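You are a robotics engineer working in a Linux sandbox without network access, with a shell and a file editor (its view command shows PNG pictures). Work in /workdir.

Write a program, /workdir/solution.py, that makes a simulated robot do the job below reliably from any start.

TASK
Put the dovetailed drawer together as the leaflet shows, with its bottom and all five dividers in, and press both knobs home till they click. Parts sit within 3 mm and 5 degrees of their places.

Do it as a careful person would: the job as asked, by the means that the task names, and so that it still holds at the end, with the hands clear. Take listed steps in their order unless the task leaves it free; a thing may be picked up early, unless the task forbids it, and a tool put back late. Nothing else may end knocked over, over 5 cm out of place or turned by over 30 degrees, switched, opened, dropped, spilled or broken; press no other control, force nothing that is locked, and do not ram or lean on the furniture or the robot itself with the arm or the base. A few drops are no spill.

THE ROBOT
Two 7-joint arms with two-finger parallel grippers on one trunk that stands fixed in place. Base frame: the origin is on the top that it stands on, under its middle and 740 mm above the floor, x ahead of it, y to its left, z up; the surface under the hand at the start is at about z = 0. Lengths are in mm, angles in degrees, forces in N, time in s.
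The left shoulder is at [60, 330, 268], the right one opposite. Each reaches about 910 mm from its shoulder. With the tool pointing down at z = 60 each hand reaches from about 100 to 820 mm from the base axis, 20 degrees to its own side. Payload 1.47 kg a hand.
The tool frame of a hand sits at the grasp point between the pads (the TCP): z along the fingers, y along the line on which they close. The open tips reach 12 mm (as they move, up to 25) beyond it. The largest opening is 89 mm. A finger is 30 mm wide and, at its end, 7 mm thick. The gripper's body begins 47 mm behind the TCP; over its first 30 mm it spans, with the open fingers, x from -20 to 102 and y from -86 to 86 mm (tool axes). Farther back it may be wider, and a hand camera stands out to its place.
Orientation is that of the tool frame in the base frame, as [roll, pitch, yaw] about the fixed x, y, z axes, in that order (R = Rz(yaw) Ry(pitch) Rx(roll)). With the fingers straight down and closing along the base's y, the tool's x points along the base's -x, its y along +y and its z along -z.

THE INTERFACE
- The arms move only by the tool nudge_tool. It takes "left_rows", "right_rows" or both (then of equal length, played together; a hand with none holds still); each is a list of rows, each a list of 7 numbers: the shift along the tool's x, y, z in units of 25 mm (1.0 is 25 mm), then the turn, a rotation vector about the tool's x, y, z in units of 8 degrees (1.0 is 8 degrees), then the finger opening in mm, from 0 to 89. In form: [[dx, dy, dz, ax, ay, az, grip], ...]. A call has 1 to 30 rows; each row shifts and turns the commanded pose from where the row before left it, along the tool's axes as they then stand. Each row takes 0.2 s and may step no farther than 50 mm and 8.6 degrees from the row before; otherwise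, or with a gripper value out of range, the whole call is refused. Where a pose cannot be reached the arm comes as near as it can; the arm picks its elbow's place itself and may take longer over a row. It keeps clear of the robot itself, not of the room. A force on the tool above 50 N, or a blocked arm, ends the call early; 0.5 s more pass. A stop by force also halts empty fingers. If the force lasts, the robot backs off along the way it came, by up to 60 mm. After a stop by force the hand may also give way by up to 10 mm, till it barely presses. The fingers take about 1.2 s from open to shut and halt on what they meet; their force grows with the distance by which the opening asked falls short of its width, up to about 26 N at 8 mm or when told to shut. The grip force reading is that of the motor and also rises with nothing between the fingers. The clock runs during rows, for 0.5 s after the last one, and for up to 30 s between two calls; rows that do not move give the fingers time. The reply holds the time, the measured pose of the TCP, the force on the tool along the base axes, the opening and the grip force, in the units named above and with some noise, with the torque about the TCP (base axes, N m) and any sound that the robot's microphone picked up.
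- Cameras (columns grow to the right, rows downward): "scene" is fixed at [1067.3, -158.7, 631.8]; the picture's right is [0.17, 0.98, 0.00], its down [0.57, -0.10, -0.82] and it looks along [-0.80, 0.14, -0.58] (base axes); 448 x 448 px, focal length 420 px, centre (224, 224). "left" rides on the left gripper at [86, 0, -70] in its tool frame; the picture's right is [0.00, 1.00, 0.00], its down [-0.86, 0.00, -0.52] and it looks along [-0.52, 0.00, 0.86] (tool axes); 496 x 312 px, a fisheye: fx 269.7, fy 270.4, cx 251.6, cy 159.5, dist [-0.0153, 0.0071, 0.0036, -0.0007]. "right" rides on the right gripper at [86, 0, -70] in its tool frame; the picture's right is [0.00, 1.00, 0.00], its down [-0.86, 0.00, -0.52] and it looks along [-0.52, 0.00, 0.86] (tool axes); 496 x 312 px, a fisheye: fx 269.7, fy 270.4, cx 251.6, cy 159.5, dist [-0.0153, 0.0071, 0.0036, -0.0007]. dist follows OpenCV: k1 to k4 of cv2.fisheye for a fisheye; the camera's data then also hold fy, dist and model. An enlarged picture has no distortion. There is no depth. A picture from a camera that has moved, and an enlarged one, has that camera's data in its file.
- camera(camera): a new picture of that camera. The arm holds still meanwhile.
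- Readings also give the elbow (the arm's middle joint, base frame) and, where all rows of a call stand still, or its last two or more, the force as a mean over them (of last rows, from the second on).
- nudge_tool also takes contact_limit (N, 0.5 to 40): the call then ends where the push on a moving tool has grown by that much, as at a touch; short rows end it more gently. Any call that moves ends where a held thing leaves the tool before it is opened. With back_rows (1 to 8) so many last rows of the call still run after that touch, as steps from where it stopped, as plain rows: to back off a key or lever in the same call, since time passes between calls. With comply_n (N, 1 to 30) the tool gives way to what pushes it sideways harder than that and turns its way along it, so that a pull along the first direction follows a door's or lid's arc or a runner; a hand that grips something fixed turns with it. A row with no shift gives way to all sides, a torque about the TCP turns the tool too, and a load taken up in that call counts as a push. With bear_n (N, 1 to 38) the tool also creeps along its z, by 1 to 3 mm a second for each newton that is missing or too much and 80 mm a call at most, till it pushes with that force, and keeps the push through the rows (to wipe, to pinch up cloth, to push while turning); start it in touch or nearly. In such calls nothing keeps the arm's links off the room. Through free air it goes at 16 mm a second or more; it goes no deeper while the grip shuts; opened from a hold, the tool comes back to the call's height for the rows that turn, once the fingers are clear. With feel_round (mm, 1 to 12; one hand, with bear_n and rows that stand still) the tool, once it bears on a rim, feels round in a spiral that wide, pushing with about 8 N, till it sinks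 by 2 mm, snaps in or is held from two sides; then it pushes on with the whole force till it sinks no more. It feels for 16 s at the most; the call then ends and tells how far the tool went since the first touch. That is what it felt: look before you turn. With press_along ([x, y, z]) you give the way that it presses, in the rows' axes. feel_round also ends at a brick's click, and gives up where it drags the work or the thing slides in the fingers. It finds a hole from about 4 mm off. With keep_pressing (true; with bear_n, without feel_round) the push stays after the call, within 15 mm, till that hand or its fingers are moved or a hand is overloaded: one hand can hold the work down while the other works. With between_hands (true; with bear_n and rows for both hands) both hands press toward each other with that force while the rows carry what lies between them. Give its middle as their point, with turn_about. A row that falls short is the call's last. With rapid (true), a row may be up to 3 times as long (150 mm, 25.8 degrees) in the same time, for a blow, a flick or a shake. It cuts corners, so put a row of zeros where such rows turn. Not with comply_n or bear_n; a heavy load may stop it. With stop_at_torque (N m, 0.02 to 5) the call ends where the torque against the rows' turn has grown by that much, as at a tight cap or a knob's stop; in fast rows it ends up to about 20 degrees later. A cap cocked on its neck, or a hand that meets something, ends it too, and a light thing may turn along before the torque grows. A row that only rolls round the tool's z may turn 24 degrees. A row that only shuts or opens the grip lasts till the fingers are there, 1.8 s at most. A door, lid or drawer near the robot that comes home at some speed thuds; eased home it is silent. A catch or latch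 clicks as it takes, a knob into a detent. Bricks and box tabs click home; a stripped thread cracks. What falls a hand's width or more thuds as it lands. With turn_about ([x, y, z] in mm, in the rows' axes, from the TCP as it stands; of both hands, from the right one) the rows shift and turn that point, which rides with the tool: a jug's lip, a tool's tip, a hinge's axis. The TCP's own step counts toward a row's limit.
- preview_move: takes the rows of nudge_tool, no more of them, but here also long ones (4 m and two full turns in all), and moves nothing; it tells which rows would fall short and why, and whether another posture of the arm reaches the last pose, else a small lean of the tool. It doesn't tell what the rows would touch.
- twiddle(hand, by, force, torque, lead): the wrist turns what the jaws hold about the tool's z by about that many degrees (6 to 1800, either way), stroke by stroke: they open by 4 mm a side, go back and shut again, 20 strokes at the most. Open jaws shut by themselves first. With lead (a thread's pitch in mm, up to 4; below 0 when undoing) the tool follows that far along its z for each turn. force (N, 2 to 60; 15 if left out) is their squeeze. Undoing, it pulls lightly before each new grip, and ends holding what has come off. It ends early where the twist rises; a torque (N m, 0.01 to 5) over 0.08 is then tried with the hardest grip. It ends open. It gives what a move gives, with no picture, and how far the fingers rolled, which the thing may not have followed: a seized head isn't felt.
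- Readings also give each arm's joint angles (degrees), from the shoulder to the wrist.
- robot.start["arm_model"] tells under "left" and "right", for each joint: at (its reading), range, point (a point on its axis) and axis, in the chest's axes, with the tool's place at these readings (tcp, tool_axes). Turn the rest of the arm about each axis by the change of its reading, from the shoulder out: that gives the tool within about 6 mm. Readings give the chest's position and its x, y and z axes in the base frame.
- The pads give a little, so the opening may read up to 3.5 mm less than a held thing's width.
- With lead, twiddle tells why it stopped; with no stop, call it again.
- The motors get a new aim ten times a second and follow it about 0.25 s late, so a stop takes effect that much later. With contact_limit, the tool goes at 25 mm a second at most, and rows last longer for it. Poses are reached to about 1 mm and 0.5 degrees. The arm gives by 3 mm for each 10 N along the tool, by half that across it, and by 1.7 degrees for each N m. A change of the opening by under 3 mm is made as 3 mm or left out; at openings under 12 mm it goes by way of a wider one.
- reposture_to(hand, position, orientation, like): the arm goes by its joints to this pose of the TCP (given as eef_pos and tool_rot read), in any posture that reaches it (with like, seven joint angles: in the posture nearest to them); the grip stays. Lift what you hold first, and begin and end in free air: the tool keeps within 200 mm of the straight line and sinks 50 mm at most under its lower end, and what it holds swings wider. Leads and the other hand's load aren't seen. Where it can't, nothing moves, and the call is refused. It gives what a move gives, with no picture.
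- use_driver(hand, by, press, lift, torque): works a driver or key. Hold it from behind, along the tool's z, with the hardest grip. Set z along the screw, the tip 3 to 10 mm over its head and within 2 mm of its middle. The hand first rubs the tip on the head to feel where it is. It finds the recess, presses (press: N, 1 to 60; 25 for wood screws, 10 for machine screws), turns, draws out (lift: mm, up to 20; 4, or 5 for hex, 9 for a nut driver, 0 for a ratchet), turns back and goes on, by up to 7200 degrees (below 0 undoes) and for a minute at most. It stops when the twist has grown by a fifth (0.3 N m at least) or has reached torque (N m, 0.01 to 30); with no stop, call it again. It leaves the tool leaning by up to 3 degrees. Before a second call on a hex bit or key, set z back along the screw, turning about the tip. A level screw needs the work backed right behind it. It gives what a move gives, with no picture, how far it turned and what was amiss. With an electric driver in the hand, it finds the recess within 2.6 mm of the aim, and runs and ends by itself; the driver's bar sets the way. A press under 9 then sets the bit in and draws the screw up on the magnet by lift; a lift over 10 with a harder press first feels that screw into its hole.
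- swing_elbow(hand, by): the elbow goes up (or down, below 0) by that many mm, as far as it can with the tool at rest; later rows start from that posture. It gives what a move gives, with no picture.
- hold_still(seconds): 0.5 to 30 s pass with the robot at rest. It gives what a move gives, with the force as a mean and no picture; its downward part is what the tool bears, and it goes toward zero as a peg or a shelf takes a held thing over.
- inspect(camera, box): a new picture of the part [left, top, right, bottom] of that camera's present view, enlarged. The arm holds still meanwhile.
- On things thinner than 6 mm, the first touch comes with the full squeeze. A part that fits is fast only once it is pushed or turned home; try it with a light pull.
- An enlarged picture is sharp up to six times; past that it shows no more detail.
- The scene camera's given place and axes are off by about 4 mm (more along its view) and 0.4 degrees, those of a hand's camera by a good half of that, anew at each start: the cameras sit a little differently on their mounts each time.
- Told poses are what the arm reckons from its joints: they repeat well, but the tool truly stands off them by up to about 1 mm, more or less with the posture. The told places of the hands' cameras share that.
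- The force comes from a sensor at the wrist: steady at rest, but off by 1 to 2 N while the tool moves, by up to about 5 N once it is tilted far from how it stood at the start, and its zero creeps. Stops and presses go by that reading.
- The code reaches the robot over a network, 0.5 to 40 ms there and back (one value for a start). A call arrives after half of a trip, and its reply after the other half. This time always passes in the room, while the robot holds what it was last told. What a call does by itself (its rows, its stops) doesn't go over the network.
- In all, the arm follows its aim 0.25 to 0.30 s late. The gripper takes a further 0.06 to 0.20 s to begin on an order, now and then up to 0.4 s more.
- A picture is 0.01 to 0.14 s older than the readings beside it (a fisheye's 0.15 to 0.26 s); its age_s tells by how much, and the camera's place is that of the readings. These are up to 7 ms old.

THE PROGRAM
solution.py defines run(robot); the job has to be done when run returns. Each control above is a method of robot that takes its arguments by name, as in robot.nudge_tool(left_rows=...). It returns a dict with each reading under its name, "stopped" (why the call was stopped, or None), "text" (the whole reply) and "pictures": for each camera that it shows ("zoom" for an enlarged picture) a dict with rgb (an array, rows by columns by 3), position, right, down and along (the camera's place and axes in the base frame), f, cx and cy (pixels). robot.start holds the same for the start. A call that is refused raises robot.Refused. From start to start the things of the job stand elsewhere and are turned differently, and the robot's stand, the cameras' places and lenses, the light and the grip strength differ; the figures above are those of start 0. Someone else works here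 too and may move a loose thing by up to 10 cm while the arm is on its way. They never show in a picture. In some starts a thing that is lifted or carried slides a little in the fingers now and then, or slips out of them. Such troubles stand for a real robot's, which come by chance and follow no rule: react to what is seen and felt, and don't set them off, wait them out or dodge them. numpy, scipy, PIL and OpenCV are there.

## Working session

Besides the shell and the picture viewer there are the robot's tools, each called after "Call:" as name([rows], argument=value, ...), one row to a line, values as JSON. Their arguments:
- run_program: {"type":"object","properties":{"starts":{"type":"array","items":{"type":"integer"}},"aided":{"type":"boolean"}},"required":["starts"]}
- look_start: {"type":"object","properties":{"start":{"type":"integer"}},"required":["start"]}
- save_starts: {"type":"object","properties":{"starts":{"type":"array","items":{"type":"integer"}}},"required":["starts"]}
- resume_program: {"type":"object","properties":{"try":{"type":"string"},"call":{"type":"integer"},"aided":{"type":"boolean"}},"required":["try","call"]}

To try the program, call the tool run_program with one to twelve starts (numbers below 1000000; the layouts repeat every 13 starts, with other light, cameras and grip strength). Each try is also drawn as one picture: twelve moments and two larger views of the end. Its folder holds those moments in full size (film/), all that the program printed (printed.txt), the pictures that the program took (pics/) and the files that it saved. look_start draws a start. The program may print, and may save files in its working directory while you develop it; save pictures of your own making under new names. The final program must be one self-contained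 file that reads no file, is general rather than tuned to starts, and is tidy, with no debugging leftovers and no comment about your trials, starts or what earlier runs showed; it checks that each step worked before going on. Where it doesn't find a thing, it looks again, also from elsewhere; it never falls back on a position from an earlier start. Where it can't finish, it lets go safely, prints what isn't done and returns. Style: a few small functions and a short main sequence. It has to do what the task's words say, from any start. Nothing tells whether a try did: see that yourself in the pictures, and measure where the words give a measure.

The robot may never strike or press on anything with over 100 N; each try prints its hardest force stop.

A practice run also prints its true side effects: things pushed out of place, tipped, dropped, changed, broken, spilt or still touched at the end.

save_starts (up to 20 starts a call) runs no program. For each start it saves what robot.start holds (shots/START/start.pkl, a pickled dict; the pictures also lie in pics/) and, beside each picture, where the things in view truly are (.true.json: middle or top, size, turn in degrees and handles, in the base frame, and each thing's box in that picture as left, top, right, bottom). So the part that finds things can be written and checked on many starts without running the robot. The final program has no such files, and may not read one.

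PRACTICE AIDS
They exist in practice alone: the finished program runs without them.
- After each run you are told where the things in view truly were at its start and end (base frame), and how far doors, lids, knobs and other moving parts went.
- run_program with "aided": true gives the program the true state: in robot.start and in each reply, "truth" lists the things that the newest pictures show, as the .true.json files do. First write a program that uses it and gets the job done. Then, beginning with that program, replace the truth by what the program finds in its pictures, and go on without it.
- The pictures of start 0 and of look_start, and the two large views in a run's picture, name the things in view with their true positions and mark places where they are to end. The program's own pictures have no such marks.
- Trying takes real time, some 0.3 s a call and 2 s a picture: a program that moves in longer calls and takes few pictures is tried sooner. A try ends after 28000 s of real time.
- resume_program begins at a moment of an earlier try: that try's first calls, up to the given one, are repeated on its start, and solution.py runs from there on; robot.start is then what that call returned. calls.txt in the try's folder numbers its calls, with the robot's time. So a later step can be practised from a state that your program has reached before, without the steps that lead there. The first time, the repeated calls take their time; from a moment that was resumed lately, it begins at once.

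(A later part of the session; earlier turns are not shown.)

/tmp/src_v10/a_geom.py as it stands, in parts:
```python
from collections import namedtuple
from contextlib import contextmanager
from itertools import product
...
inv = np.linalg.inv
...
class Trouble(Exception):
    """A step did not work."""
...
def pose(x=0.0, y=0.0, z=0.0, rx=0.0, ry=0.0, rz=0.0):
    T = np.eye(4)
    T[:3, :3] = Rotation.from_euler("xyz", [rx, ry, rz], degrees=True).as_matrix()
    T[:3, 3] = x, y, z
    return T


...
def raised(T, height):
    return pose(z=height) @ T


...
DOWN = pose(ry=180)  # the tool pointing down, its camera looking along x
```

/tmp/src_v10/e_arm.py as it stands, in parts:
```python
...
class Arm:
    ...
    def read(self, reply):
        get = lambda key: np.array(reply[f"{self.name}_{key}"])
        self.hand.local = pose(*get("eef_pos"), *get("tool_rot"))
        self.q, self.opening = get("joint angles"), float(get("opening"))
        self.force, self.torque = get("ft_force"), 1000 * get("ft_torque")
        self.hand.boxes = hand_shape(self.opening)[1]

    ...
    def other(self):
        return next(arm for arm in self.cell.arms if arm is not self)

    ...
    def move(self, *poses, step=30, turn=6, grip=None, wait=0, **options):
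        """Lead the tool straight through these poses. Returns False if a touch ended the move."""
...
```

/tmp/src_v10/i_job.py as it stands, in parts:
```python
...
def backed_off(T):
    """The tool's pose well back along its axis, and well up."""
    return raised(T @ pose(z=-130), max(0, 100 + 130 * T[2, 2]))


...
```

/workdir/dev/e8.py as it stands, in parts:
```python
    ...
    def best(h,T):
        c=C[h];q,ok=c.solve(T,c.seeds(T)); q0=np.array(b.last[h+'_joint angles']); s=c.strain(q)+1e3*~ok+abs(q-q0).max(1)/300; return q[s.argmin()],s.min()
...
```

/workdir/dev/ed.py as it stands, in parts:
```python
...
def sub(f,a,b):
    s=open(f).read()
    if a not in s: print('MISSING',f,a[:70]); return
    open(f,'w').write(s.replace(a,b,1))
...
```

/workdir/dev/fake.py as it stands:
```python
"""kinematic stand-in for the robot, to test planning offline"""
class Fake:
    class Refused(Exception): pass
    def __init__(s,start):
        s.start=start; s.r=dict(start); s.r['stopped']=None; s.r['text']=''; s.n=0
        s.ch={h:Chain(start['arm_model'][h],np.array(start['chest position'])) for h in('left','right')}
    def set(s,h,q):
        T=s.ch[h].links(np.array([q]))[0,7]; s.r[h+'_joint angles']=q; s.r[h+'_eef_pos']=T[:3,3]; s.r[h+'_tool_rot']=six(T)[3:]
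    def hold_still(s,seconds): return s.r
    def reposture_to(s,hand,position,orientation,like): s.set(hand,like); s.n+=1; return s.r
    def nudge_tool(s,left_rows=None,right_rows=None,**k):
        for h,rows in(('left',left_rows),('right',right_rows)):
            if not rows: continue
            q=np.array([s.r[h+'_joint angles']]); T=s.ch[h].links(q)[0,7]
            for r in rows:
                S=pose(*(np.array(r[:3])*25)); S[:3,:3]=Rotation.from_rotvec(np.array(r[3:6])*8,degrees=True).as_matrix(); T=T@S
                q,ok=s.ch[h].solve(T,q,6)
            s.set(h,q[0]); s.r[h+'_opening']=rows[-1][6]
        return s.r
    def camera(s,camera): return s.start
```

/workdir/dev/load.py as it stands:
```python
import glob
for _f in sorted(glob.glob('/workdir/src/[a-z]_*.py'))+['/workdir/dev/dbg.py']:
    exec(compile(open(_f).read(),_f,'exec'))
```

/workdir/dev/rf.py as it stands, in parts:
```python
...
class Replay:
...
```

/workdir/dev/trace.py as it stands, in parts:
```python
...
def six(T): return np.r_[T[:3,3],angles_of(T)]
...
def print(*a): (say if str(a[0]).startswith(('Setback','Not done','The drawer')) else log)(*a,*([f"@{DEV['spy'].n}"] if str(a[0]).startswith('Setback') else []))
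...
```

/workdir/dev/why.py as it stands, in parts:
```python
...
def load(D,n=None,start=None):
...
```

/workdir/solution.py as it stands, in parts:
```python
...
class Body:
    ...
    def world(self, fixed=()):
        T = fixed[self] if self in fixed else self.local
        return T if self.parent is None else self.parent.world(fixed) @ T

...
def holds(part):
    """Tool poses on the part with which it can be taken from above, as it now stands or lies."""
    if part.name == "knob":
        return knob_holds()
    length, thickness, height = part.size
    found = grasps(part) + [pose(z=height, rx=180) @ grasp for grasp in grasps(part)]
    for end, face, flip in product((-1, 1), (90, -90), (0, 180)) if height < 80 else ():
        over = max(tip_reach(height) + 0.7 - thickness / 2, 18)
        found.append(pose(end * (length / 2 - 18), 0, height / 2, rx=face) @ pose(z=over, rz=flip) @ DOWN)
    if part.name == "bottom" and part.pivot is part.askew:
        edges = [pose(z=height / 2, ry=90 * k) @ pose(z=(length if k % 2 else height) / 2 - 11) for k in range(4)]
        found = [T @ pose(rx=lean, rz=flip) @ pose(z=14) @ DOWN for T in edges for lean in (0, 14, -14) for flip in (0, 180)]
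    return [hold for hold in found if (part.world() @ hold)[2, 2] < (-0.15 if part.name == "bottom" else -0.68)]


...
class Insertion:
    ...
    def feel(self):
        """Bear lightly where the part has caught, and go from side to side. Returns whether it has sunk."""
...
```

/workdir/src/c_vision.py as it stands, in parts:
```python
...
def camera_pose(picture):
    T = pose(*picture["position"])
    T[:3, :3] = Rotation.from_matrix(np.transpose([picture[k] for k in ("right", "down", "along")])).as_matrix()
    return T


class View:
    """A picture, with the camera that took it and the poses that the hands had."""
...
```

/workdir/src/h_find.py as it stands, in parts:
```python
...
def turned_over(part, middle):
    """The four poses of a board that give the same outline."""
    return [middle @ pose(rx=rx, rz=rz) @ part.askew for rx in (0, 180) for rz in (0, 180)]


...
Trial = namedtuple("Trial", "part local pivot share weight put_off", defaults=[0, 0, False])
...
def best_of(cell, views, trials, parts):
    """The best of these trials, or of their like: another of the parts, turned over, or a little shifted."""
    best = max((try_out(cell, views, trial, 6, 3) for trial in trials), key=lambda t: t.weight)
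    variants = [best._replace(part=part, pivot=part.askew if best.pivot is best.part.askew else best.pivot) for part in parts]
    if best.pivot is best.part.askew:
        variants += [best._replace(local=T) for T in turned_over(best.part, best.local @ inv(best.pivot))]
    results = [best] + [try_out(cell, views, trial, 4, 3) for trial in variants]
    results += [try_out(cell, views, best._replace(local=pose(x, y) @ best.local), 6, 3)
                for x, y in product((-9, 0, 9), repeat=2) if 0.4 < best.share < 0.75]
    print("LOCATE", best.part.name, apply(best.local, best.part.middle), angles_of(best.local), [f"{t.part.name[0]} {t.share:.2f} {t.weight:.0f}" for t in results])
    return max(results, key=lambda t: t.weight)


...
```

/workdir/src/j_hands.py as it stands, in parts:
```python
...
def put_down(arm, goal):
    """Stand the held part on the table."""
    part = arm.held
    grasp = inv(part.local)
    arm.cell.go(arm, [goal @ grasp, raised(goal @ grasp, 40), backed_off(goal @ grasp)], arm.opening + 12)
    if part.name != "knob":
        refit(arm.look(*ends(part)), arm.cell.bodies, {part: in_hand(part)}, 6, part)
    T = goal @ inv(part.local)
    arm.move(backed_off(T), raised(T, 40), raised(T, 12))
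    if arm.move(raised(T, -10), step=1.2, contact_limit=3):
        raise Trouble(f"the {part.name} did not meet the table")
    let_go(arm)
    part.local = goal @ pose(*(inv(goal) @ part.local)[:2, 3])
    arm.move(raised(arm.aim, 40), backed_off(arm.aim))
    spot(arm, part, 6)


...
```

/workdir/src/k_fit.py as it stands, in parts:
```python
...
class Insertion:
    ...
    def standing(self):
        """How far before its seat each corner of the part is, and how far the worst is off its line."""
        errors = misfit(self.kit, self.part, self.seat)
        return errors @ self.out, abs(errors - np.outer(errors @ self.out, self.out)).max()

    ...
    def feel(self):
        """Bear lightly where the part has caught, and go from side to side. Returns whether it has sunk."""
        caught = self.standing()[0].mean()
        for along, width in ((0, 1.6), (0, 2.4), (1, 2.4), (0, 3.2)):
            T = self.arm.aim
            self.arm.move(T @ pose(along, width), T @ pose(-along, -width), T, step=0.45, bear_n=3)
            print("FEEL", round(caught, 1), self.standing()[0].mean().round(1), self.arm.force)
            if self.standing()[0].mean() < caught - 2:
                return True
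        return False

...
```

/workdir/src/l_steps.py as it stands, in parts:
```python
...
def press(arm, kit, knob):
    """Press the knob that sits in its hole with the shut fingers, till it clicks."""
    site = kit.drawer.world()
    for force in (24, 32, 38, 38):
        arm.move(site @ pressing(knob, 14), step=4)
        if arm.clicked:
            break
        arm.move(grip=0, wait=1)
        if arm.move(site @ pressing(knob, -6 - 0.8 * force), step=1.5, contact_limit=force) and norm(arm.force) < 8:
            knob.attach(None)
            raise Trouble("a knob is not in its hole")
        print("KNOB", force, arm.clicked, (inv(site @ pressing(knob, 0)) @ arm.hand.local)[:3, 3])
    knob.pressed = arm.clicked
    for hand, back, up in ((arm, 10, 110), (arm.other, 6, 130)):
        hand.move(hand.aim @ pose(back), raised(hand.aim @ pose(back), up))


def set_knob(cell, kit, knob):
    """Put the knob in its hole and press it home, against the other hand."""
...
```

View /workdir/runs/041_start121/film.png

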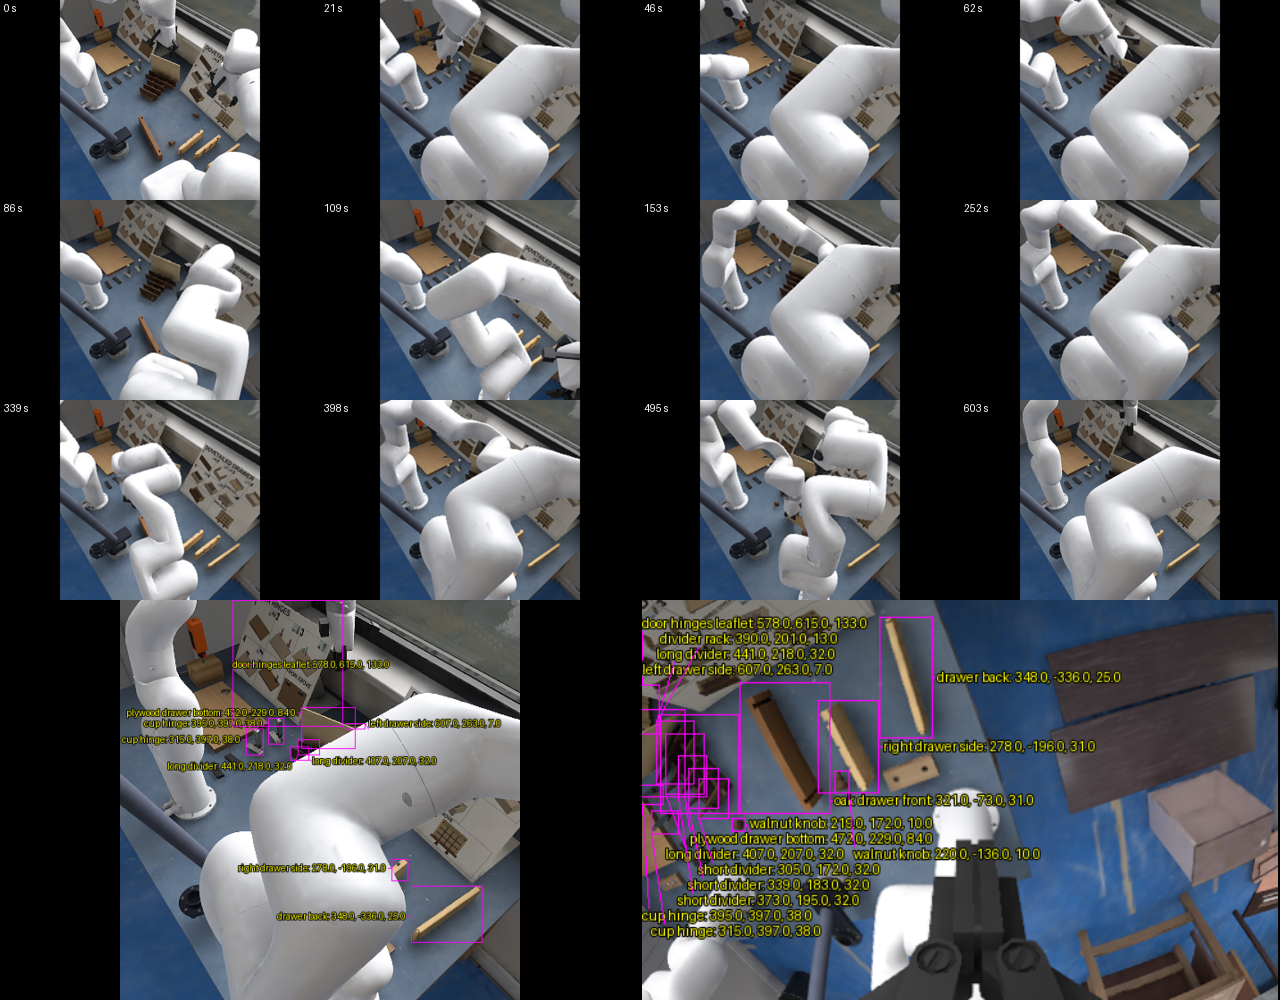

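```bash
cd /workdir; cp -r src /tmp/src_v11; cat > /tmp/e.py <<'EOF'
exec(open('/workdir/dev/ed.py').read())
sub('src/h_find.py','''    variants = [best._replace(part=part, pivot=part.askew if best.pivot is best.part.askew else best.pivot) for part in parts]
    if best.pivot is best.part.askew:
        variants += [best._replace(local=T) for T in turned_over(best.part, best.local @ inv(best.pivot))]
''','''    place, askew = best.local @ inv(best.pivot), best.pivot is best.part.askew
    poses = turned_over(best.part, place) if askew else [place @ pose(rz=flip) @ best.pivot for flip in (0, 180)]
    kinds = {part.name: part for part in parts}.values()
    variants = [Trial(part, T, part.askew if askew else best.pivot) for part in kinds for T in poses]
''')
sub('src/k_fit.py','''            if self.standing()[0].mean() < caught - 2:''','''            if caught - self.standing()[0].mean() > max(2, 1.5 * self.arm.force[2]):''')
sub('src/j_hands.py','''    arm.move(backed_off(T), raised(T, 40), raised(T, 12))
    if arm.move(raised(T, -10), step=1.2, contact_limit=3):''','''    arm.move(backed_off(T))
    if not arm.move(raised(T, 40), raised(T, 20), step=5, contact_limit=7):
        arm.cell.bumps.append(T[:3, 3])
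        raise Trouble(f"something is in the way of the {part.name}")
    if arm.move(raised(T, -10), step=1.2, contact_limit=3):''')
EOF
python3 /tmp/e.py; grep -n -E "Setback|>> |LOCATE" runs/041_start119/log.txt | sed 's/  */ /g' | cut -c1-170 | head -90
```

```text
1:0 0s >> take_stock
55:84 144s LOCATE rack [321. 215.8 13. ] [0.0, -0.0, -122.74058589259992] ['r 0.83 351', 'r 0.83 350']
58:90 154s LOCATE front [199. -56.5 31. ] [0.0, -0.0, -70.29134579626573] ['f 0.99 205', 'f 0.99 204']
61:96 172s LOCATE back [ 286.3 -359. 25. ] [0.0, -0.0, -175.07237083153728] ['b 0.77 160', 'b 0.76 156']
64:102 193s LOCATE right side [ 342.1 -306.9 31. ] [0.0, -0.0, 1.2385606218029475] ['r 0.81 178', 'l 0.80 112', 'r 0.81 178']
70:111 205s LOCATE left side [ 296.9 -240.4 31. ] [0.0, -0.0, -11.982283587942778] ['l 0.80 174', 'l 0.79 167']
77:120 248s LOCATE knob [ 303.1 -174.3 12.9] [8.781361642499875e-16, 15.49999999999999, -4.806128061152067] ['k 0.91 107', 'k 0.91 108', 'k 0.91 108']
84:129 264s LOCATE knob [114.1 -68. 12.9] [4.437334451944774e-15, 15.499999999999996, -168.91768798993783] ['k 0.94 119', 'k 0.93 118']
86:129 264s >> stand_front front
87:129 264s >> choose_site
89:129 264s >> relay knob
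90:129 264s >> pick left knob
111:146 314s >> put_down left
125:155 327s >> pick left front
144:171 344s >> put_down left
161:183 359s >> drop_in left side
162:183 359s >> pick left left side
180:200 376s Setback: the left side has slipped out of the left hand. @200
181:200 376s >> stand_clear
187:203 382s >> take_stock
237:287 521s LOCATE drawer [320.4 -39. 30.6] [0.030085886237956248, -3.904196443407258e-05, 179.82673375829003] ['d 0.98 201', 'd 0.98 201']
246:298 566s LOCATE rack [321. 214.6 13. ] [0.0, -0.0, -122.90879315769396] ['r 0.83 343', 'r 0.83 346']
251:305 587s LOCATE back [ 286. -359.5 25. ] [0.0, -0.0, 4.928432862973287] ['b 0.73 143', 'b 0.73 140', 'b 0.28 -86', 'b 0.73 140', 'b 0.31 -68', 'b 0.29 -78', 'b 0.73 1
254:311 610s LOCATE right side [ 342.3 -307.3 31. ] [0.0, -0.0, 1.2147061155165202] ['r 0.81 176', 'l 0.79 108', 'r 0.81 180']
262:321 626s LOCATE left side [ 298.9 -240.7 31. ] [0.0, -0.0, -12.815947842538053] ['l 0.93 154', 'l 0.93 154']
272:331 670s LOCATE knob [459.7 118. 13.4] [9.116674660770178e-06, 15.50039159825746, -88.71484351155462] ['k 0.94 114', 'k 0.94 113', 'k 0.94 113']
281:341 690s LOCATE knob [113.1 -67.6 12.9] [2.8602598305250505e-15, 15.499999999999996, -168.92059189532225] ['k 0.93 112', 'k 0.93 112']
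284:341 690s >> drop_in left side
285:341 690s >> pick left left side
306:360 714s Setback: the left side has slipped out of the left hand. @360
307:360 714s >> stand_clear
313:363 720s >> take_stock
360:442 853s LOCATE drawer [320.4 -38.8 30.6] [0.030085895986884797, -3.062130838090624e-05, 179.81069740413045] ['d 0.97 200', 'd 0.97 200']
367:452 897s LOCATE rack [320.4 214.5 13. ] [0.0, -0.0, -122.97670694152829] ['r 0.85 414', 'r 0.85 408']
375:462 923s LOCATE back [385.8 176.2 25. ] [0.0, -0.0, 57.528731848353424] ['b 0.00 0', 'b 0.00 0']
380:469 930s LOCATE back [ 298.9 -365.8 25. ] [0.0, -0.0, 0.9925322099645336] ['b 0.28 -88', 'b 0.28 -85']
386:478 941s LOCATE back [578.7 33. 25. ] [0.0, -0.0, 3.796303938987308] ['b 0.20 -129', 'b 0.21 -124']
392:486 950s LOCATE back [290.5 466.8 25. ] [0.0, -0.0, -0.7328932758405518] ['b 0.14 -157', 'b 0.11 -172']
396:493 958s LOCATE back [ 273.8 -239.6 25. ] [0.0, -0.0, 0.11979012261275972] ['b 0.22 -119', 'b 0.22 -117']
399:499 983s LOCATE right side [ 358.1 -306. 31. ] [0.0, -0.0, 0.45199449716760076] ['r 0.21 -75', 'l 0.22 -113', 'r 0.20 -81']
404:506 990s LOCATE left side [330.9 211.9 31. ] [0.0, -0.0, 57.01335720211167] ['l 0.30 -32', 'l 0.31 -30', 'r 0.26 -40']
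412:516 1004s LOCATE right side [371.3 161.3 31. ] [0.0, -0.0, 61.13685614869097] ['r 0.00 0', 'l 0.00 0', 'r 0.00 0']
420:526 1016s LOCATE right side [412.8 172.5 31. ] [0.0, -0.0, 58.00618769154698] ['r 0.19 -82', 'l 0.16 -145', 'r 0.20 -79']
426:535 1029s LOCATE right side [159.4 577.6 31. ] [0.0, -0.0, -90.04068768876894] ['r 0.16 -92', 'l 0.12 -160', 'r 0.13 -102']
436:546 1072s LOCATE knob [459.7 119.6 12.9] [2.1967377181610575e-16, 15.5, -88.83616199179988] ['k 0.95 118', 'k 0.93 113', 'k 0.93 113']
443:555 1091s LOCATE knob [114.1 -68. 12.9] [1.4429207033124802e-15, 15.5, -168.7730166509654] ['k 0.96 117', 'k 0.95 116']
448:562 1120s LOCATE back [ 285.9 -386.9 6. ] [-89.99999999999999, -0.0, 0.557447563894901] ['b 0.59 282', 'b 0.59 272', 'b 0.44 -24', 'b 0.59 273', 'b 0.52 130', 'b 0.59
454:570 1137s LOCATE back [298.4 487.1 6. ] [-89.99999999999999, -0.0, -179.9809217851642] ['b 0.46 32', 'b 0.46 13', 'b 0.46 32', 'b 0.47 41', 'b 0.46 31', 'b 0.46 12', 
461:579 1159s LOCATE back [140.8 587. 6. ] [89.99999999999999, -0.0, 89.93934991254949] ['b 0.37 -167', 'b 0.37 -167']
468:588 1171s LOCATE back [ 280. -258.6 6. ] [-89.99999999999999, -0.0, -0.05185609194080164] ['b 0.39 -143', 'b 0.39 -124']
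473:595 1188s LOCATE back [569.4 7. 6. ] [89.99999999999999, -0.0, 0.11389887029163487] ['b 0.30 -349', 'b 0.30 -379']
478:602 1224s LOCATE left side [ 295.5 -265.9 7. ] [89.99999999999999, -0.0, -0.7974233723417674] ['l 0.73 311', 'l 0.73 316', 'r 0.44 -23', 'l 0.60 172', 'l 0.60 174', '
481:608 1243s LOCATE right side [ 345.6 -348.7 16.3] [72.26738143715174, 0.6820826553223887, 0.06785415408581495] ['r 0.70 298', 'r 0.69 292', 'r 0.69 292', 'r 0.60 84', 
484:608 1243s >> drop_in left side
485:608 1243s >> pick left left side
507:625 1280s >> hand_over left
508:625 1280s >> meeting left
586:701 1371s >> drop_in right side
587:701 1371s >> pick left right side
615:725 1399s >> hand_over left
616:725 1399s >> meeting left
707:807 1490s >> slide_in_bottom bottom
708:807 1490s >> pick right bottom
742:831 1520s Setback: the bottom has slipped out of the right hand. @831
743:831 1520s >> stand_clear
746:832 1523s >> take_stock
796:916 1677s LOCATE drawer [322. -39.2 31.1] [0.03008582690664777, 7.137465788461595e-05, 179.61645559156074] ['d 0.85 455', 'd 0.85 456']
803:926 1723s LOCATE rack [320.2 214.8 13. ] [0.0, -0.0, -123.148747052677] ['r 0.77 256', 'r 0.77 256']
811:936 1746s LOCATE back [ 294.7 -369.1 25. ] [0.0, -0.0, -0.35751160980540353] ['b 0.16 -145', 'b 0.17 -142']
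820:947 1760s LOCATE back [565.6 409.8 25. ] [0.0, -0.0, -179.99904021079934] ['b 0.17 -142', 'b 0.17 -143']
829:958 1775s LOCATE back [302.2 731. 25. ] [0.0, -0.0, -0.1678493336574862] ['b 0.14 -136', 'b 0.14 -138']
837:968 1786s LOCATE back [289.2 466.6 25. ] [0.0, -0.0, -0.7530126439445614] ['b 0.12 -163', 'b 0.11 -173']
841:975 1802s LOCATE bottom [453.1 30.3 278. ] [-9.143089711353793, 9.672591659589145, -142.7468513487335] ['b 0.09 -137', 'b 0.09 -136']
848:985 1819s LOCATE bottom [ 97.6 -647.2 83.5] [0.0, -0.0, 89.09967189541275] ['b 0.13 -115', 'b 0.12 -121']
852:991 1854s LOCATE knob [113.8 -68. 12.9] [-7.465514329954421e-15, 15.499999999999996, -168.87135650123085] ['k 0.93 112', 'k 0.91 107', 'k 0.91 107']
863:1001 1879s LOCATE knob [131.4 671. 12.9] [1.7999737720123286e-15, 15.499999999999996, 21.33459229344804] ['k 0.45 0', 'k 0.46 1', 'k 0.32 -30', 'k 0.31 -32', 'k 0.11 
866:1006 1885s LOCATE knob [136. 556. 12.9] [-4.349926882632592e-15, 15.499999999999993, 108.29585707270051] ['k 0.40 -12', 'k 0.41 -9']
873:1015 1899s LOCATE knob [ 207.2 -150.5 12.9] [1.9719084646972127e-15, 15.499999999999996, -36.163641177437846] ['k 0.17 -33', 'k 0.18 -32']
881:1025 1915s LOCATE knob [206.2 -87.2 12.9] [1.4696524474195154e-15, 15.499999999999996, -7.715786684128235] ['k 0.08 -37', 'k 0.13 -38']
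893:1038 1940s LOCATE knob [ -62.8 -567. 12.9] [2.0020437631988773e-16, 15.499999999999993, -72.16350506334228] ['k 0.31 -25', 'k 0.32 -24']
896:1043 1947s LOCATE knob [-110.9 -569.7 12.9] [-8.369465304373604e-16, 15.499999999999993, -9.529101319604635] ['k 0.16 -69', 'k 0.16 -70']
912:1059 1996s LOCATE back [ 287.8 -386.6 6. ] [-89.99999999999999, -0.0, 0.5221821391683612] ['b 0.73 643', 'b 0.73 641', 'b 0.68 537', 'b 0.68 539', 'b 0.66 493', 'b 0.
918:1067 2035s LOCATE bottom [434.5 106.9 19.6] [-101.51204576999534, 0.2234806465374447, -131.12277204052796] ['b 0.96 753', 'b 0.95 747', 'b 0.95 747', 'b 0.95 739', 'b
921:1072 2068s LOCATE knob [448. 196.2 12.9] [9.149387224440832e-16, 15.499999999999993, -20.73161143241886] ['k 0.85 9', 'k 0.00 0']
924:1072 2068s >> slide_in_bottom bottom
925:1072 2068s Setback: no arm can bring the bottom to its place. @1072
```

```bash
cd /workdir; python3 dev/fl.py 041_start119 186 203 m | cut -c1-170; python3 dev/fl.py 041_start119 346 364 m | cut -c1-170; python3 dev/fl.py 041_start119 818 832 m | cut -c1-170; echo; for r in runs/03[3-9]_* runs/04*; do [ -f $r/log.txt ] && grep -H "has slipped" $r/log.txt | grep Setback | sed 's/runs.//; s/.log.txt//; s/Setback: the//; s/has slipped out of the//; s/ hand.*//' ; done | tr '\n' ';'
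```

```text
189 F15/3v ls .89[0.9 0.2 -0.5]-0.1
190 nudge l n4 pos [297.7 -238.9 100.6] rot [180 0 168] F [-0.1 0.6 -0.2] o 32.3 
194 F17/3v ls .92[0.7 1 -0.4]-0.0
195 nudge l n1 pos [298.5 -237.4 94.6] rot [-179.7 -0.2 168] F [0.1 0.7 -0.5] o 32.3 
196 nudge l n10 lim5 pos [298.1 -238.2 64.4] rot [-179.6 -0.2 168] F [0 0.5 -0.2] o 32.3 
197 nudge l n1 pos [298.1 -238.3 64.6] rot [-179.6 -0.2 168] F [-0.1 0.6 -0.4] o 32.3 
198 nudge l n1 pos [298.1 -238.3 64.6] rot [-179.6 -0.2 168] F [-0.2 0.3 -0.4] o 14.1 
199 nudge l n5 pos [297.9 -237.8 89.4] rot [-179.6 -0.2 168] F [-0.5 0.6 -1.1] o 14.1 
200 nudge l n4 pos [298.2 -237.9 195] rot [-179.5 -0.2 168] F [-0.5 0.5 -0.2] o 0.0 @ 4 (left hand): the held thing left the tool; the commanded pose is now the measured 
200 Setback: the left side has slipped out of the left hand @200
200 >> stand_clear
201 repos l n0 pos [527.9 270.4 531.8] rot [-165.6 -7.6 -71] F [-0.6 0 -0.7] o 0.0 
202 repos l n0 pos [372.4 518.9 526.1] rot [-174.8 -8.1 -0.5] F [0 0.7 -0.5] o 0.0 
203 repos l n0 pos [148.3 572.7 505.2] rot [-180 -3.1 70] F [-0.1 0.7 -0.1] o 0.0 
203 >> take_stock
348 F19/3v ls .91[0.7 0.8 -0.5]0.1
349 nudge l n4 pos [299.3 -238.4 101.3] rot [-179.8 0.2 167.1] F [-0.3 0.4 -0.9] o 31.9 
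353 F21/3v ls .86[0.7 1.1 -0.5]0.1
354 nudge l n1 pos [299 -237.4 94.4] rot [-179.9 0.2 167.1] F [-0.1 0.6 -0.9] o 31.9 
355 nudge l n10 lim5 pos [299.1 -237.5 65] rot [-179.8 0.2 167.2] F [-0.3 0.3 -0.9] o 31.9 
356 nudge l n1 pos [299.1 -237.5 65.2] rot [-179.8 0.2 167.2] F [-0.2 0.3 -0.8] o 31.9 
357 nudge l n1 pos [299.1 -237.5 65.1] rot [-179.8 0.2 167.1] F [-0.1 0.3 -0.9] o 31.9 
358 nudge l n1 pos [299.1 -237.7 64.1] rot [-179.8 0.2 167.1] F [-0.4 0.3 -0.7] o 14.1 
359 nudge l n5 pos [298.8 -237.9 89.5] rot [-179.8 0.2 167.2] F [-0.4 0.5 -1.5] o 14.1 
360 nudge l n4 pos [299.4 -237.1 193.7] rot [-179.8 0.2 167.2] F [-0.3 0.5 -1] o 0.0 @ 4 (left hand): the held thing left the tool; the commanded pose is now the measured
360 Setback: the left side has slipped out of the left hand @360
360 >> stand_clear
361 repos l n0 pos [528.2 271.6 531.2] rot [-165.4 -7.4 -71.2] F [-0.2 0.3 -1.5] o 0.0 
362 repos l n0 pos [371.9 519.6 525.8] rot [-174.8 -8.2 -0.3] F [0 0.6 -0.7] o 0.0 
363 repos l n0 pos [148.4 573 505.4] rot [179.9 -3 70.3] F [0 0.7 -0.9] o 0.0 
363 >> take_stock
364 nudge l n2 pos [148.4 573 505.2] rot [180 -3 70.2] F [0 0.7 -0.9] o 88.9 
821 F65/3v bot .79[0.8 -0.3 -0.1]0.1/93
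822 nudge r n1 pos [400.9 188.2 188.3] rot [177.4 0.1 56.9] F [0.9 -0.7 0.7] o 23.2 
823 nudge r n11 lim5 pos [401.8 187.6 158.7] rot [177.4 0.1 56.9] F [1.2 -0.6 0.6] o 23.2 
824 nudge r n1 pos [401.8 187.5 158.9] rot [177.4 0.1 56.9] F [1.3 -0.6 0.6] o 23.2 
825 nudge r n1 pos [401.8 187.6 158.8] rot [177.4 0.1 56.9] F [1.2 -0.6 0.6] o 4.9 
826 nudge r n5 pos [400.8 187.7 184.2] rot [177.4 0 56.9] F [1.1 -0.7 0.2] o 4.9 
827 nudge r n1 pos [399.6 188.1 198.3] rot [177.4 0.1 56.9] F [1.1 -0.6 0] o 4.9 
828 repos r n0 pos [470.3 35.1 354.6] rot [-170.7 -9.4 36.3] F [1.2 -1 0.4] o 4.9 
829 nudge r n2 pos [470 34.4 354.4] rot [-170.7 -9.4 36.3] F [1.2 -0.8 1.1] o 12.2 {'heard': 'thud'} ['heard: thud']
830 nudge r n2 pos [470 34.4 354.4] rot [-170.7 -9.4 36.3] F [1.1 -0.8 1.2] o 12.2 
831 nudge r n3 pos [470 34.4 354.4] rot [-170.7 -9.4 36.3] F [1.1 -0.9 1] o 0.0 
831 Setback: the bottom has slipped out of the right hand @831
831 >> stand_clear
832 repos r n0 pos [302.9 -418.2 505.2] rot [-179.9 -3.1 -20] F [1.1 -0.9 1] o 0.0 
832 >> take_stock

033_start64:254 363s  right side  left;035_start81:1438 1759s  knob  left;038_start82:288 424s  right side  left;038_start83:203 349s  front  left;038_start83:1396 1826s  knob  right;038_start85:472 596s  back  left;038_start85:706 1037s  back  left;038_start92:272 398s  right side  right;039_start100:971 1170s  long divider  left;039_start101:972 1172s  short divider  right;039_start102:665 860s  long divider  right;039_start103:334 427s  bottom  left;039_start104:569 734s  long divider  right;039_start105:392 534s  bottom  left;039_start106:371 506s  bottom  right;039_start95:560 718s  long divider  right;039_start96:659 820s  long divider  right;039_start97:784 1007s  short divider  left;039_start98:877 1057s  short divider  right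;039_start99:179 293s  left side  right;039_start99:664 921s  back  left;039_start99:1109 1578s  short divider  right;040_start109:165 324s  front  left;040_start114:462 661s  back  right;040_start117:803 1049s  short divider  right;040_start118:667 1029s  back  right;041_start119:200 376s  left side  left;041_start119:360 714s  left side  left;041_start119:831 1520s  bottom  right;041_start120:646 935s  back  right;041_start120:841 1298s  long divider  right;041_start122:670 918s  long divider  right;041_start123:188 382s  front  left;041_start123:936 1453s  short divider  right;041_start123:1108 1812s  short divider  right;041_start124:545 800s  long divider  right;041_start125:766 1049s  short divider  right;041_start126:689 989s  long divider  left;041_start127:785 1101s  short divider  right;041_start128:175 330s  left side  left;041_start128:692 1080s  long divider  right;041_start130:776 1087s  short divider  right;041_start131:537 976s  bottom  left;
```

```bash
cd /workdir; grep -h "KNOB" runs/03[3-9]_*/log.txt runs/04*/log.txt | awk '{print $4,$5}' | sort | uniq -c; grep -h "Setback" runs/03[5-9]_*/log.txt runs/04*/log.txt | sed 's/.*Setback: //; s/ @.*//; s/left \|right //g' | sort | uniq -c | sort -rn; cat src/d_chain.py src/f_ground.py; cat dev/smoke.py | head -70
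```

```text
     58 24 True
     15 the fingers meet something on their way to the knob.
     14 the bottom does not go in.
     10 the short divider is not to be seen.
     10 the short divider has slipped out of the hand.
     10 the long divider has slipped out of the hand.
      6 the side has slipped out of the hand.
      6 the knob does not go in.
      6 the back has slipped out of the hand.
      5 the fingers meet something on their way to the long divider.
      5 the bottom has slipped out of the hand.
      4 the side is not in its seat.
      4 the knob is not where it was.
      4 the knob is not to be seen.
      4 the bottom is not to be seen.
      3 the long divider is not to be seen.
      3 the front has slipped out of the hand.
      3 no arm can bring the bottom to its place.
      2 the knob has slipped out of the hand.
      2 the fingers meet something on their way to the short divider.
      2 the fingers meet something on their way to the bottom.
      2 no arm can bring the side to its place.
      2 a knob is not in its hole.
      1 the side is not where it was.
      1 the fingers have missed the short divider.
      1 the drawer is not where it was.
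      1 the back does not come up.
      1 the arm was stopped: stopped (hand): the force on the tool passed its limit at 78 N (the readings are from after the stop); the commanded pose is now the measured one.
      1 the arm was stopped: stopped (hand): the force on the tool passed its limit at 75 N (the readings are from after the stop); the commanded pose is now the measured one.
      1 the arm was stopped: stopped (hand): the force on the tool passed its limit at 56 N (the readings are from after the stop); the commanded pose is now the measured one.
      1 the arm was stopped: stopped (hand): the force on the tool passed its limit at 50 N (the readings are from after the stop); the commanded pose is now the measured one.
      1 the arm finds no way back.
      1 the arm finds no clear way.
      1 no arm can bring the short divider to its place.
      1 no arm can bring the long divider to its place.
# ---------------------------------------------------------------- the arms

class Chain:
    """Kinematics of one arm; angles in degrees, any number of postures at once."""

    def __init__(self, model, chest):
        self.range = np.array(model["range"])
        self.zero = np.array(model["at"])
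        self.axis = np.array(model["axis"]) / norm(model["axis"], axis=1)[:, None]
        self.point = np.array(model["point"]) + chest
        self.tool = pose(*(model["tcp"] + chest))
        self.tool[:3, :3] = Rotation.from_matrix(np.transpose(model["tool_axes"])).as_matrix()
        M = self.links(np.zeros((1, 7)))[0]
        self.axis = np.einsum("jab,jb->ja", M[:7, :3, :3], self.axis)
        self.point = np.einsum("jab,jb->ja", M[:7, :3, :3], self.point) + M[:7, :3, 3]
        self.tool, self.zero = M[7], np.zeros(7)

    def links(self, q):
        """How each of the seven links has moved from the zero posture, then the tool's pose."""
        a = np.radians(q - self.zero)[..., None, None]
        K = np.cross(np.eye(3), self.axis[:, None, :])
        S = np.tile(np.eye(4), (len(q), 8, 1, 1))
        S[:, :7, :3, :3] += np.sin(a) * K + (1 - np.cos(a)) * (K @ K)
        S[:, :7, :3, 3] = self.point - np.einsum("njab,jb->nja", S[:, :7, :3, :3], self.point)
        S[:, 7] = self.tool
        for j in range(1, 8):
            S[:, j] = S[:, j - 1] @ S[:, j]
        return S

    def solve(self, T, q, steps=40):
        """Postures near q that put the tool at T, and which of them do."""
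        for _ in range(steps):
            M = self.links(q)
            tcp = M[:, 7]
            miss = np.hstack([(T[..., :3, 3] - tcp[:, :3, 3]) / 300,
                              turn_of(T[..., :3, :3] @ tcp[:, :3, :3].transpose(0, 2, 1))])
            size = norm(miss, axis=1)
            axis = np.einsum("njab,jb->nja", M[:, :7, :3, :3], self.axis)
            point = np.einsum("njab,jb->nja", M[:, :7, :3, :3], self.point) + M[:, :7, :3, 3]
            J = np.concatenate([np.cross(axis, tcp[:, None, :3, 3] - point) / 300, axis], axis=2)
            ease = np.radians(np.clip(q, self.range[:, 0] + 12, self.range[:, 1] - 12) - q) * 0.3
            want = miss * np.minimum(1, 0.4 / (size + 1e-9))[:, None] - np.einsum("nja,nj->na", J, ease)
            gain = np.linalg.solve(J.transpose(0, 2, 1) @ J + 2e-4 * np.eye(6), want[..., None])
            q = np.clip(q + np.degrees((J @ gain)[..., 0] + ease), *self.range.T)
        return q, size < 2e-3

    def seeds(self, T):
        """A spread of elbow-up postures that face T."""
        d = T[:3, 3] - 200 * T[:3, 2] - self.point[0]
        facing = np.degrees(np.arctan2(d[1], d[0])) * self.axis[0, 2]
        return np.array([[facing - swing, -20, swing, 130, roll, 70, wrist] for swing in (-90, -40, 0, 40, 90)
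                         for roll in (-70, 0, 70) for wrist in (-120, 0, 120)], float)

    def strain(self, q):
        """How awkward postures are: near a stop, wrist straight or bent backward, or elbow swung far out."""
        margin = np.minimum(q - self.range[:, 0], self.range[:, 1] - q)
        stops = 4 * np.maximum(0, 1 - margin / 20) ** 2 + np.maximum(0, 5 - margin) ** 2
        return (stops.sum(1) + np.clip(1 - q[:, 5] / 25, 0, 1) ** 2 * 4
                + (q[:, 2] / 90) ** 2 + (q[:, 4] / 150) ** 2 + (np.maximum(0, abs(q[:, 1]) - 50) / 40) ** 2)


# ---------------------------------------------------------------- the table and what stands on it

class Ground:
    """How high things may stand over each spot: a place is empty if the table or the floor shows through it."""

    CELL, TALL = 10, 280
    CORNER = np.array([-300, -800, 0])
    SPOTS = np.stack(np.meshgrid(np.arange(-300, 900, 10), np.arange(-800, 800, 10), 0, indexing="ij"), -1)[:, :, 0]

    def __init__(self, room, views=(), known=()):
        self.height = np.full(self.SPOTS.shape[:2], float(self.TALL))
        top, floor = np.zeros((2, *self.height.shape))
        beside = self.under(known, 18)
        for view in views:
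            warmth, behind = view.warmth(), view.covered(known, 7)
            clear, known_clear = (ndimage.binary_opening((warmth < 0.11) | mask, iterations=2) for mask in (False, behind))
            for z in (0, 15, 30, 45, 60, 80, 100, 130, 160, 200, 240):
                empty = self.lookup(view, clear + 0.4 * known_clear, z) > np.where(beside, 0.2, 0.7)
                self.height[empty & (self.height > z)] = z
            top += self.lookup(view, (abs(warmth) < 0.15) | behind, 0)
            floor += self.lookup(view, warmth < -0.28, 0)
        self.table = (top > 0.5) & (floor < 0.5)
        solid = np.arange(0, 420, self.CELL) < self.height[..., None]
        self.field = self.CELL * (ndimage.distance_transform_edt(~solid) - 0.5
                                  - np.minimum(ndimage.distance_transform_edt(solid), 3))
        patches = ndimage.label(ndimage.binary_opening(self.table, iterations=2))[0]
        largest = 1 + np.argmax(np.bincount(patches.ravel(), minlength=2)[1:])
        around = self.SPOTS[ndimage.binary_dilation(patches == largest, iterations=7)]
        outline = cv2.convexHull(((np.vstack([room, around]) - self.CORNER)[:, 1::-1] / self.CELL).astype(np.int32))
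        inside = cv2.fillConvexPoly(np.zeros(top.shape, np.uint8), outline, 1) | (floor > 0.5)
        self.walls = self.CELL * (ndimage.distance_transform_edt(inside) - ndimage.distance_transform_edt(1 - inside))

    def under(self, bodies, margin):
        """The spots that lie under these bodies, or no more than the margin beside them."""
        mask = np.zeros(self.height.shape, bool)
        for body in bodies:
            local = apply(inv(body.world()), self.SPOTS + body.world()[:3, 3] * (0, 0, 1))[..., :2]
            for low, high in body.boxes:
                mask |= ((local > low[:2] - margin) & (local < high[:2] + margin)).all(-1)
        return mask

    def lookup(self, view, image, z):
        pixels = view.project((self.SPOTS + (0, 0, z)).reshape(-1, 3)).reshape(*self.height.shape, 2)
        return sample(image.astype(np.float32), pixels, cv2.BORDER_CONSTANT)

    def at(self, grid, points):
        cells = np.moveaxis((points - self.CORNER) / self.CELL, -1, 0)[:grid.ndim]
        return ndimage.map_coordinates(grid.astype(float, copy=False), cells, order=1, mode="nearest")

    def risk(self, centres, radii):
        """The cost of balls that reach into places not seen to be empty, or to where a wall may be."""
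        depth = radii - np.minimum(self.at(self.field, centres), self.at(self.walls, centres))
        return (np.maximum(depth, 0) ** 2 / 150 + (centres[..., 2] > 150) * np.maximum(depth - 20, 0) ** 2 / 20).sum(-1)


"""smoke.py start: runs the built solution against a kinematic stand-in, with the stock taken from the cache"""
import os,sys; os.environ['OPENBLAS_NUM_THREADS']='1'
S=int(sys.argv[1]); os.makedirs(f'/tmp/smoke{S}',exist_ok=True); os.chdir(f'/tmp/smoke{S}')
import pickle
exec(compile(open('/workdir/solution.py').read(),'/workdir/solution.py','exec'))
exec(open('/workdir/dev/fake.py').read())
import glob; D=f'/workdir/runs/014_start{S}' if S<39 else sorted(d for d in glob.glob(f"/workdir/runs/*_start{S}") if glob.glob(d+'/ground*.pkl'))[0]; st=pickle.load(open(D+'/start.pkl','rb'))
class F(Fake):
    def nudge_tool(s,left_rows=None,right_rows=None,**k):
        c=DEV['cell']; s.r['stopped']=None; s.r['text']=''; s.r['heard']=''
        for arm,rows in zip(c.arms,(left_rows,right_rows)):
            if not rows: continue
            if k.get('contact_limit')==3 and len(rows)>10:
                rows=rows[:-9]; s.r['stopped']='touch'
            if k.get('contact_limit',0)>20: s.r['heard']='snap'; s.r['stopped']='touch'; rows=rows[:-12]
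            Fake.nudge_tool(s,**{arm.name+'_rows':rows})
            T=pose(*s.r[arm.name+'_eef_pos'],*s.r[arm.name+'_tool_rot']); tip=apply(T,(0,0,20))
            for p in c.parts:
                if p.name!='rack' and any(((apply(inv(p.world()),tip)>lo-5)&(apply(inv(p.world()),tip)<hi+5)).all() for lo,hi in p.boxes): s.r[arm.name+'_opening']=max(rows[-1][6],span(p,inv(p.world())@T))
            if arm.held: s.r[arm.name+'_opening']=max(rows[-1][6],span(arm.held,inv(arm.held.local)) if arm.held.size else 18)
        return s.r
    def hold_still(s,seconds): s.r['stopped']=None; return s.r
    def reposture_to(s,**k): s.r['stopped']=None; return Fake.reposture_to(s,**k)
    def camera(s,camera):
        a=[a for a in DEV['cell'].arms if a.name==camera][0]; T=a.hand.local@a.mount
        p=dict(s.start['pictures'][camera],position=T[:3,3],right=T[:3,0],down=T[:3,1],along=T[:3,2]); return dict(pictures={camera:p,'zoom':p})
    def inspect(s,camera,box): return s.camera(camera)
def take_stock(c,kit):
    A={a.name:a for a in c.arms}; c.parts=kit.parts
    if S<39:
        c.views=[View(p,A[h].camera,{A[n].hand:T for n,T in H.items()}) for p,h,H in pickle.load(open(D+'/views.pkl','rb'))]
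        for v in c.views: v.prepare([c.stand]+[a.hand for a in c.arms],[(p[:3],p[3]) for a in c.arms for p in a.tubes[:4]])
        for p,T in zip(kit.parts+[a.camera for a in c.arms],pickle.load(open(f'/tmp/stock_014_{S}.pkl','rb'))):
            if p is not kit.bottom: p.local=T
        c.ground=Ground(c.room,c.views,kit.parts)
    else:
        Z=pickle.load(open(min(glob.glob(D+'/state_*.pkl'),key=lambda f:int(f.split('_')[-1][:-4])),'rb'))
        for b,(T,p,pv,bx) in zip(kit.parts,Z["bodies"]):
            if b is not kit.bottom: b.local,b.pivot=T,pv
        c.ground.__dict__.update({k:v.astype(float) if v.dtype==np.float32 else v for k,v in pickle.load(open(min(glob.glob(D+'/ground*.pkl'),key=lambda f:(len(f),f)),'rb')).items()})
    c.choose_homes()
    builtins.print('homes',*[a.chain.links(a.home[None])[0,7,:2,3].round() for a in c.arms],end=' ')
    for a in c.arms: c.robot.r.set(a.name,a.home); a.read(c.robot.r.r); a.aim=a.hand.local
def _fit(views,bodies,free,search=0,shown=None): return {b:np.ones(50,bool) for b in (shown or [b for b in bodies if any(b.rides(f) for f in free) and len(b.points)])}
_bw=best_way
def best_way(cell,kit,site,part,bodies,picks):
    w=_bw(cell,kit,site,part,bodies,picks)
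    if DEV.get('on') and DEV.get('site'): builtins.print(f'{part.name[:9]}:{w.cost:.0f}{w.picker.name[0] if w.arm else ""}{w.arm.name[0] if w.arm else ""}',end=' ')
    return w
_cs=choose_site
def choose_site(*a): DEV['site']=0; r=_cs(*a); DEV['site']=1; return r
DEV['max']=0
_w=_Cell.watch
def watch(s,arm,*a): _w(s,arm,*a); builtins.print('' if arm.other.watching else 'NOWATCH',end='')
_Cell.watch=watch
CASES=[]
_r2=Arm.route
def route2(s,goal,attempt=0):
    if not attempt and DEV.get('on'):
        c=DEV['cell']; B=everything()
        CASES.append(dict(arm=s.name,goal=goal,bodies=snapshot(),q=[a.q for a in c.arms],o=[a.opening for a in c.arms],home=[a.home for a in c.arms],held=[a.held and B.index(a.held) for a in c.arms]))
    r=_r2(s,goal,attempt)
    if not attempt and DEV.get('on'):
        if r is not None and len(r)==2: CASES.pop()
        else: CASES[-1]['ok']=r is not None; pickle.dump(CASES,open('cases.pkl','wb'))
    return r
Arm.route=route2
import time; t0=time.time()
run(F(st)); builtins.print(S,'site',six(DEV['kit'].drawer.world()),f'{time.time()-t0:.0f}s'); os.system('grep -q too.many log.txt || grep -A30 Traceback log.txt | tail -8')
```

```bash
cd /workdir; for r in runs/03[5-9]_* runs/04*; do [ -f $r/log.txt ] || continue; s=$(grep "Setback" $r/log.txt | grep -v "slipped\|not to be seen" | sed 's/.*Setback: //; s/\. @/@/; s/the fingers meet something on their way to/meet/; s/the arm was stopped.*limit at/STOP/; s/(the read.*@/@/; s/the //g' | tr '\n' ';' | cut -c1-230); [ -n "$s" ] && echo "$(basename $r): $s"; done
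```

```text
035_start70: meet knob@1142;meet knob@1251;meet knob@1365;meet knob@1481;
035_start71: bottom does not go in@478;meet knob@1269;meet knob@1376;meet knob@1483;
035_start72: right arm finds no way back@144;
035_start73: bottom does not go in@473;bottom does not go in@633;bottom does not go in@791;bottom does not go in@934;
035_start74: a knob is not in its hole@1196;knob is not where it was@1320;meet knob@1605;
035_start77: a knob is not in its hole@1168;
035_start78: knob does not go in@1206;knob does not go in@1296;
035_start80: bottom does not go in@447;bottom does not go in@552;knob does not go in@1376;knob does not go in@1470;
035_start81: bottom does not go in@454;knob does not go in@1340;knob does not go in@1436;
037_start71: meet knob@177;meet knob@320;meet knob@466;meet knob@612;
037_start73: knob is not where it was@146;meet knob@282;meet knob@427;meet knob@562;
038_start85: back does not come up@705;no arm can bring short divider to its place@1416;
038_start86: left arm finds no clear way@560;
038_start91: left arm was stopped: stopped (left hand): force on tool passed its limit at 50 N @257;left arm was stopped: stopped (left hand): force on tool passed its limit at 75 N @292;left arm was stopped: stopped (left hand): force on tool
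039_start100: bottom does not go in@447;bottom does not go in@590;
039_start102: bottom does not go in@446;
039_start106: no arm can bring bottom to its place@504;no arm can bring bottom to its place@624;
039_start98: meet short divider@1063;meet short divider@1204;
040_start107: left side is not in its seat@253;left side is not in its seat@449;
040_start111: left side is not in its seat@342;left side is not in its seat@547;bottom does not go in@962;
040_start112: bottom does not go in@476;
040_start118: knob is not where it was@145;
041_start119: no arm can bring bottom to its place@1072;
041_start120: bottom does not go in@489;no arm can bring long divider to its place@970;
041_start121: drawer is not where it was@346;no arm can bring left side to its place@352;no arm can bring left side to its place@354;left side is not where it was@370;
041_start122: meet long divider@833;meet long divider@972;meet long divider@1106;
041_start124: meet long divider@691;meet long divider@806;
041_start125: fingers have missed short divider@897;
041_start131: knob is not where it was@160;meet bottom@751;meet bottom@911;
```

```bash
cd /workdir; cat > build.py <<'EOF'
"""build.py [harness | run:call]: concatenates src/*.py (and dev harnesses) into solution.py; without a harness the log lines are left out"""
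import glob,re,sys
s=''.join(open(f).read() for f in sorted(glob.glob('/workdir/src/[a-z]_*.py')))
if len(sys.argv)==1: s=re.sub(r'(?m)^ *print\("[A-Z]{4,}".*\n','',s)
for h in sys.argv[1:]: s+='\n'+(f'RESUME={h.split(":")[0]!r},{h.split(":")[1]}' if ':' in h else open(f'/workdir/dev/{h}.py').read())
open('/workdir/solution.py','w').write(s.rstrip()+'\n')
EOF
cat > /tmp/e.py <<'EOF'
exec(open('/workdir/dev/ed.py').read())
sub('src/i_job.py','''        found = [T @ pose(rx=lean, rz=flip) @ pose(z=14) @ DOWN for T in edges for lean in (0, 14, -14) for flip in (0, 180)]
    return [hold for hold in found if (part.world() @ hold)[2, 2] < (-0.15 if part.name == "bottom" else -0.68)]''','''        found = [T @ pose(z=14, rz=flip) @ DOWN for T in edges for flip in (0, 180)]
    return [hold for hold in found if (part.world() @ hold)[2, 2] < (-0.35 if part.name == "bottom" else -0.68)]''')
sub('src/l_steps.py','''        hand.move(hand.aim @ pose(back), raised(hand.aim @ pose(back), up))
''','''        hand.move(hand.aim @ pose(back), raised(hand.aim @ pose(back), up))
    if not knob.pressed:
        raise Trouble("a knob does not click")
''')
sub('src/a_geom.py','''from collections import namedtuple
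''','''"""Builds the dovetailed drawer with two arms.

The hand cameras survey the table; each part is found by laying a model of its edges on the pictures. The parts then go
in as the leaflet shows, lined up by sight and led in by feel. A step that fails raises Trouble: the hands draw back,
the table is surveyed again, and the work goes on from what is found.
"""

from collections import namedtuple
''')
EOF
python3 /tmp/e.py; python3 build.py; python3 -m pyflakes solution.py 2>&1 | head; grep -n "print(" solution.py; awk 'length>135' solution.py | wc -l; python3 build.py trace; (python3 dev/smoke.py 57 > /tmp/s57.txt 2>&1 & python3 dev/smoke.py 63 > /tmp/s63.txt 2>&1; wait); cat /tmp/s57.txt /tmp/s63.txt | cut -c1-600
```

```text
python3.13: No module named pyflakes
1943:            print(f"Setback: {trouble}.")
1945:    print(f"Not done: {', '.join(missing)}." if missing else "The drawer is together, and both knobs are home.")
1956:            print(f"Setback: {trouble}.")
1
homes [148. 573.] [ 303. -418.] front:0ll left side:0rr right sid:1rr bottom:1ll back:0rr long divi:0rr long divi:0rr short div:27rr short div:27rr short div:27rr knob:4rr knob:300 knob:0rr knob:3rr The drawer is together, and both knobs are home.
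calls 1031 t 0.0
57 site [ 340. -144.    0.    0.   -0.    0.] 130s
homes [148. 573.] [ 303. -418.] front:0ll left side:0ll right sid:4ll bottom:1ll back:3rr long divi:0rr long divi:0rr short div:27rr short div:27rr short div:27rr knob:7rr knob:155rr knob:0rr knob:5rr The drawer is together, and both knobs are home.
calls 1036 t 0.0
63 site [ 320. -104.    0.    0.   -0.    0.] 180s
```

```bash
cd /workdir; cat > /tmp/f2.py <<'EOF'
exec(open('/workdir/dev/rf.py').read().split("if __name__")[0])
import json
R=Replay('041_start121'); c=R.cell; k=R.kit; arm=c.arms[0]; V=[]
for f in ('117_left','118_zoom','119_zoom'):
    p=json.load(open(f'{R.d}/pics/{f}.json')); p['rgb']=np.array(Image.open(f'{R.d}/pics/{f}.png').convert('RGB'))
    V.append(View(p,arm.camera,{arm.hand:camera_pose(p)@inv(arm.mount),arm.other.hand:arm.other.hand.local}))
b=best_of(c,V,[Trial(k.front,pose(147.4,-55.5,0,rz=77.4),np.eye(4))],[k.front]); print(six(b.local),b.share,b.weight)
EOF
python3 /tmp/f2.py; python3 build.py trace
```

```text
LOCATE front [147.44 -55.5   31.  ] [0.0, -0.0, 77.44742130374918] ['f 0.72 102', 'f 0.72 102', 'f 0.96 230', 'f 0.52 29', 'f 0.71 100', 'f 0.72 102', 'f 0.51 23', 'f 0.72 104', 'f 0.72 102', 'f 0.22 -86', 'f 0.23 -82', 'f 0.53 32']
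[ 147.48  -55.46    0.      0.     -0.   -102.55] 0.9580573951434879 230.14999999999995
```

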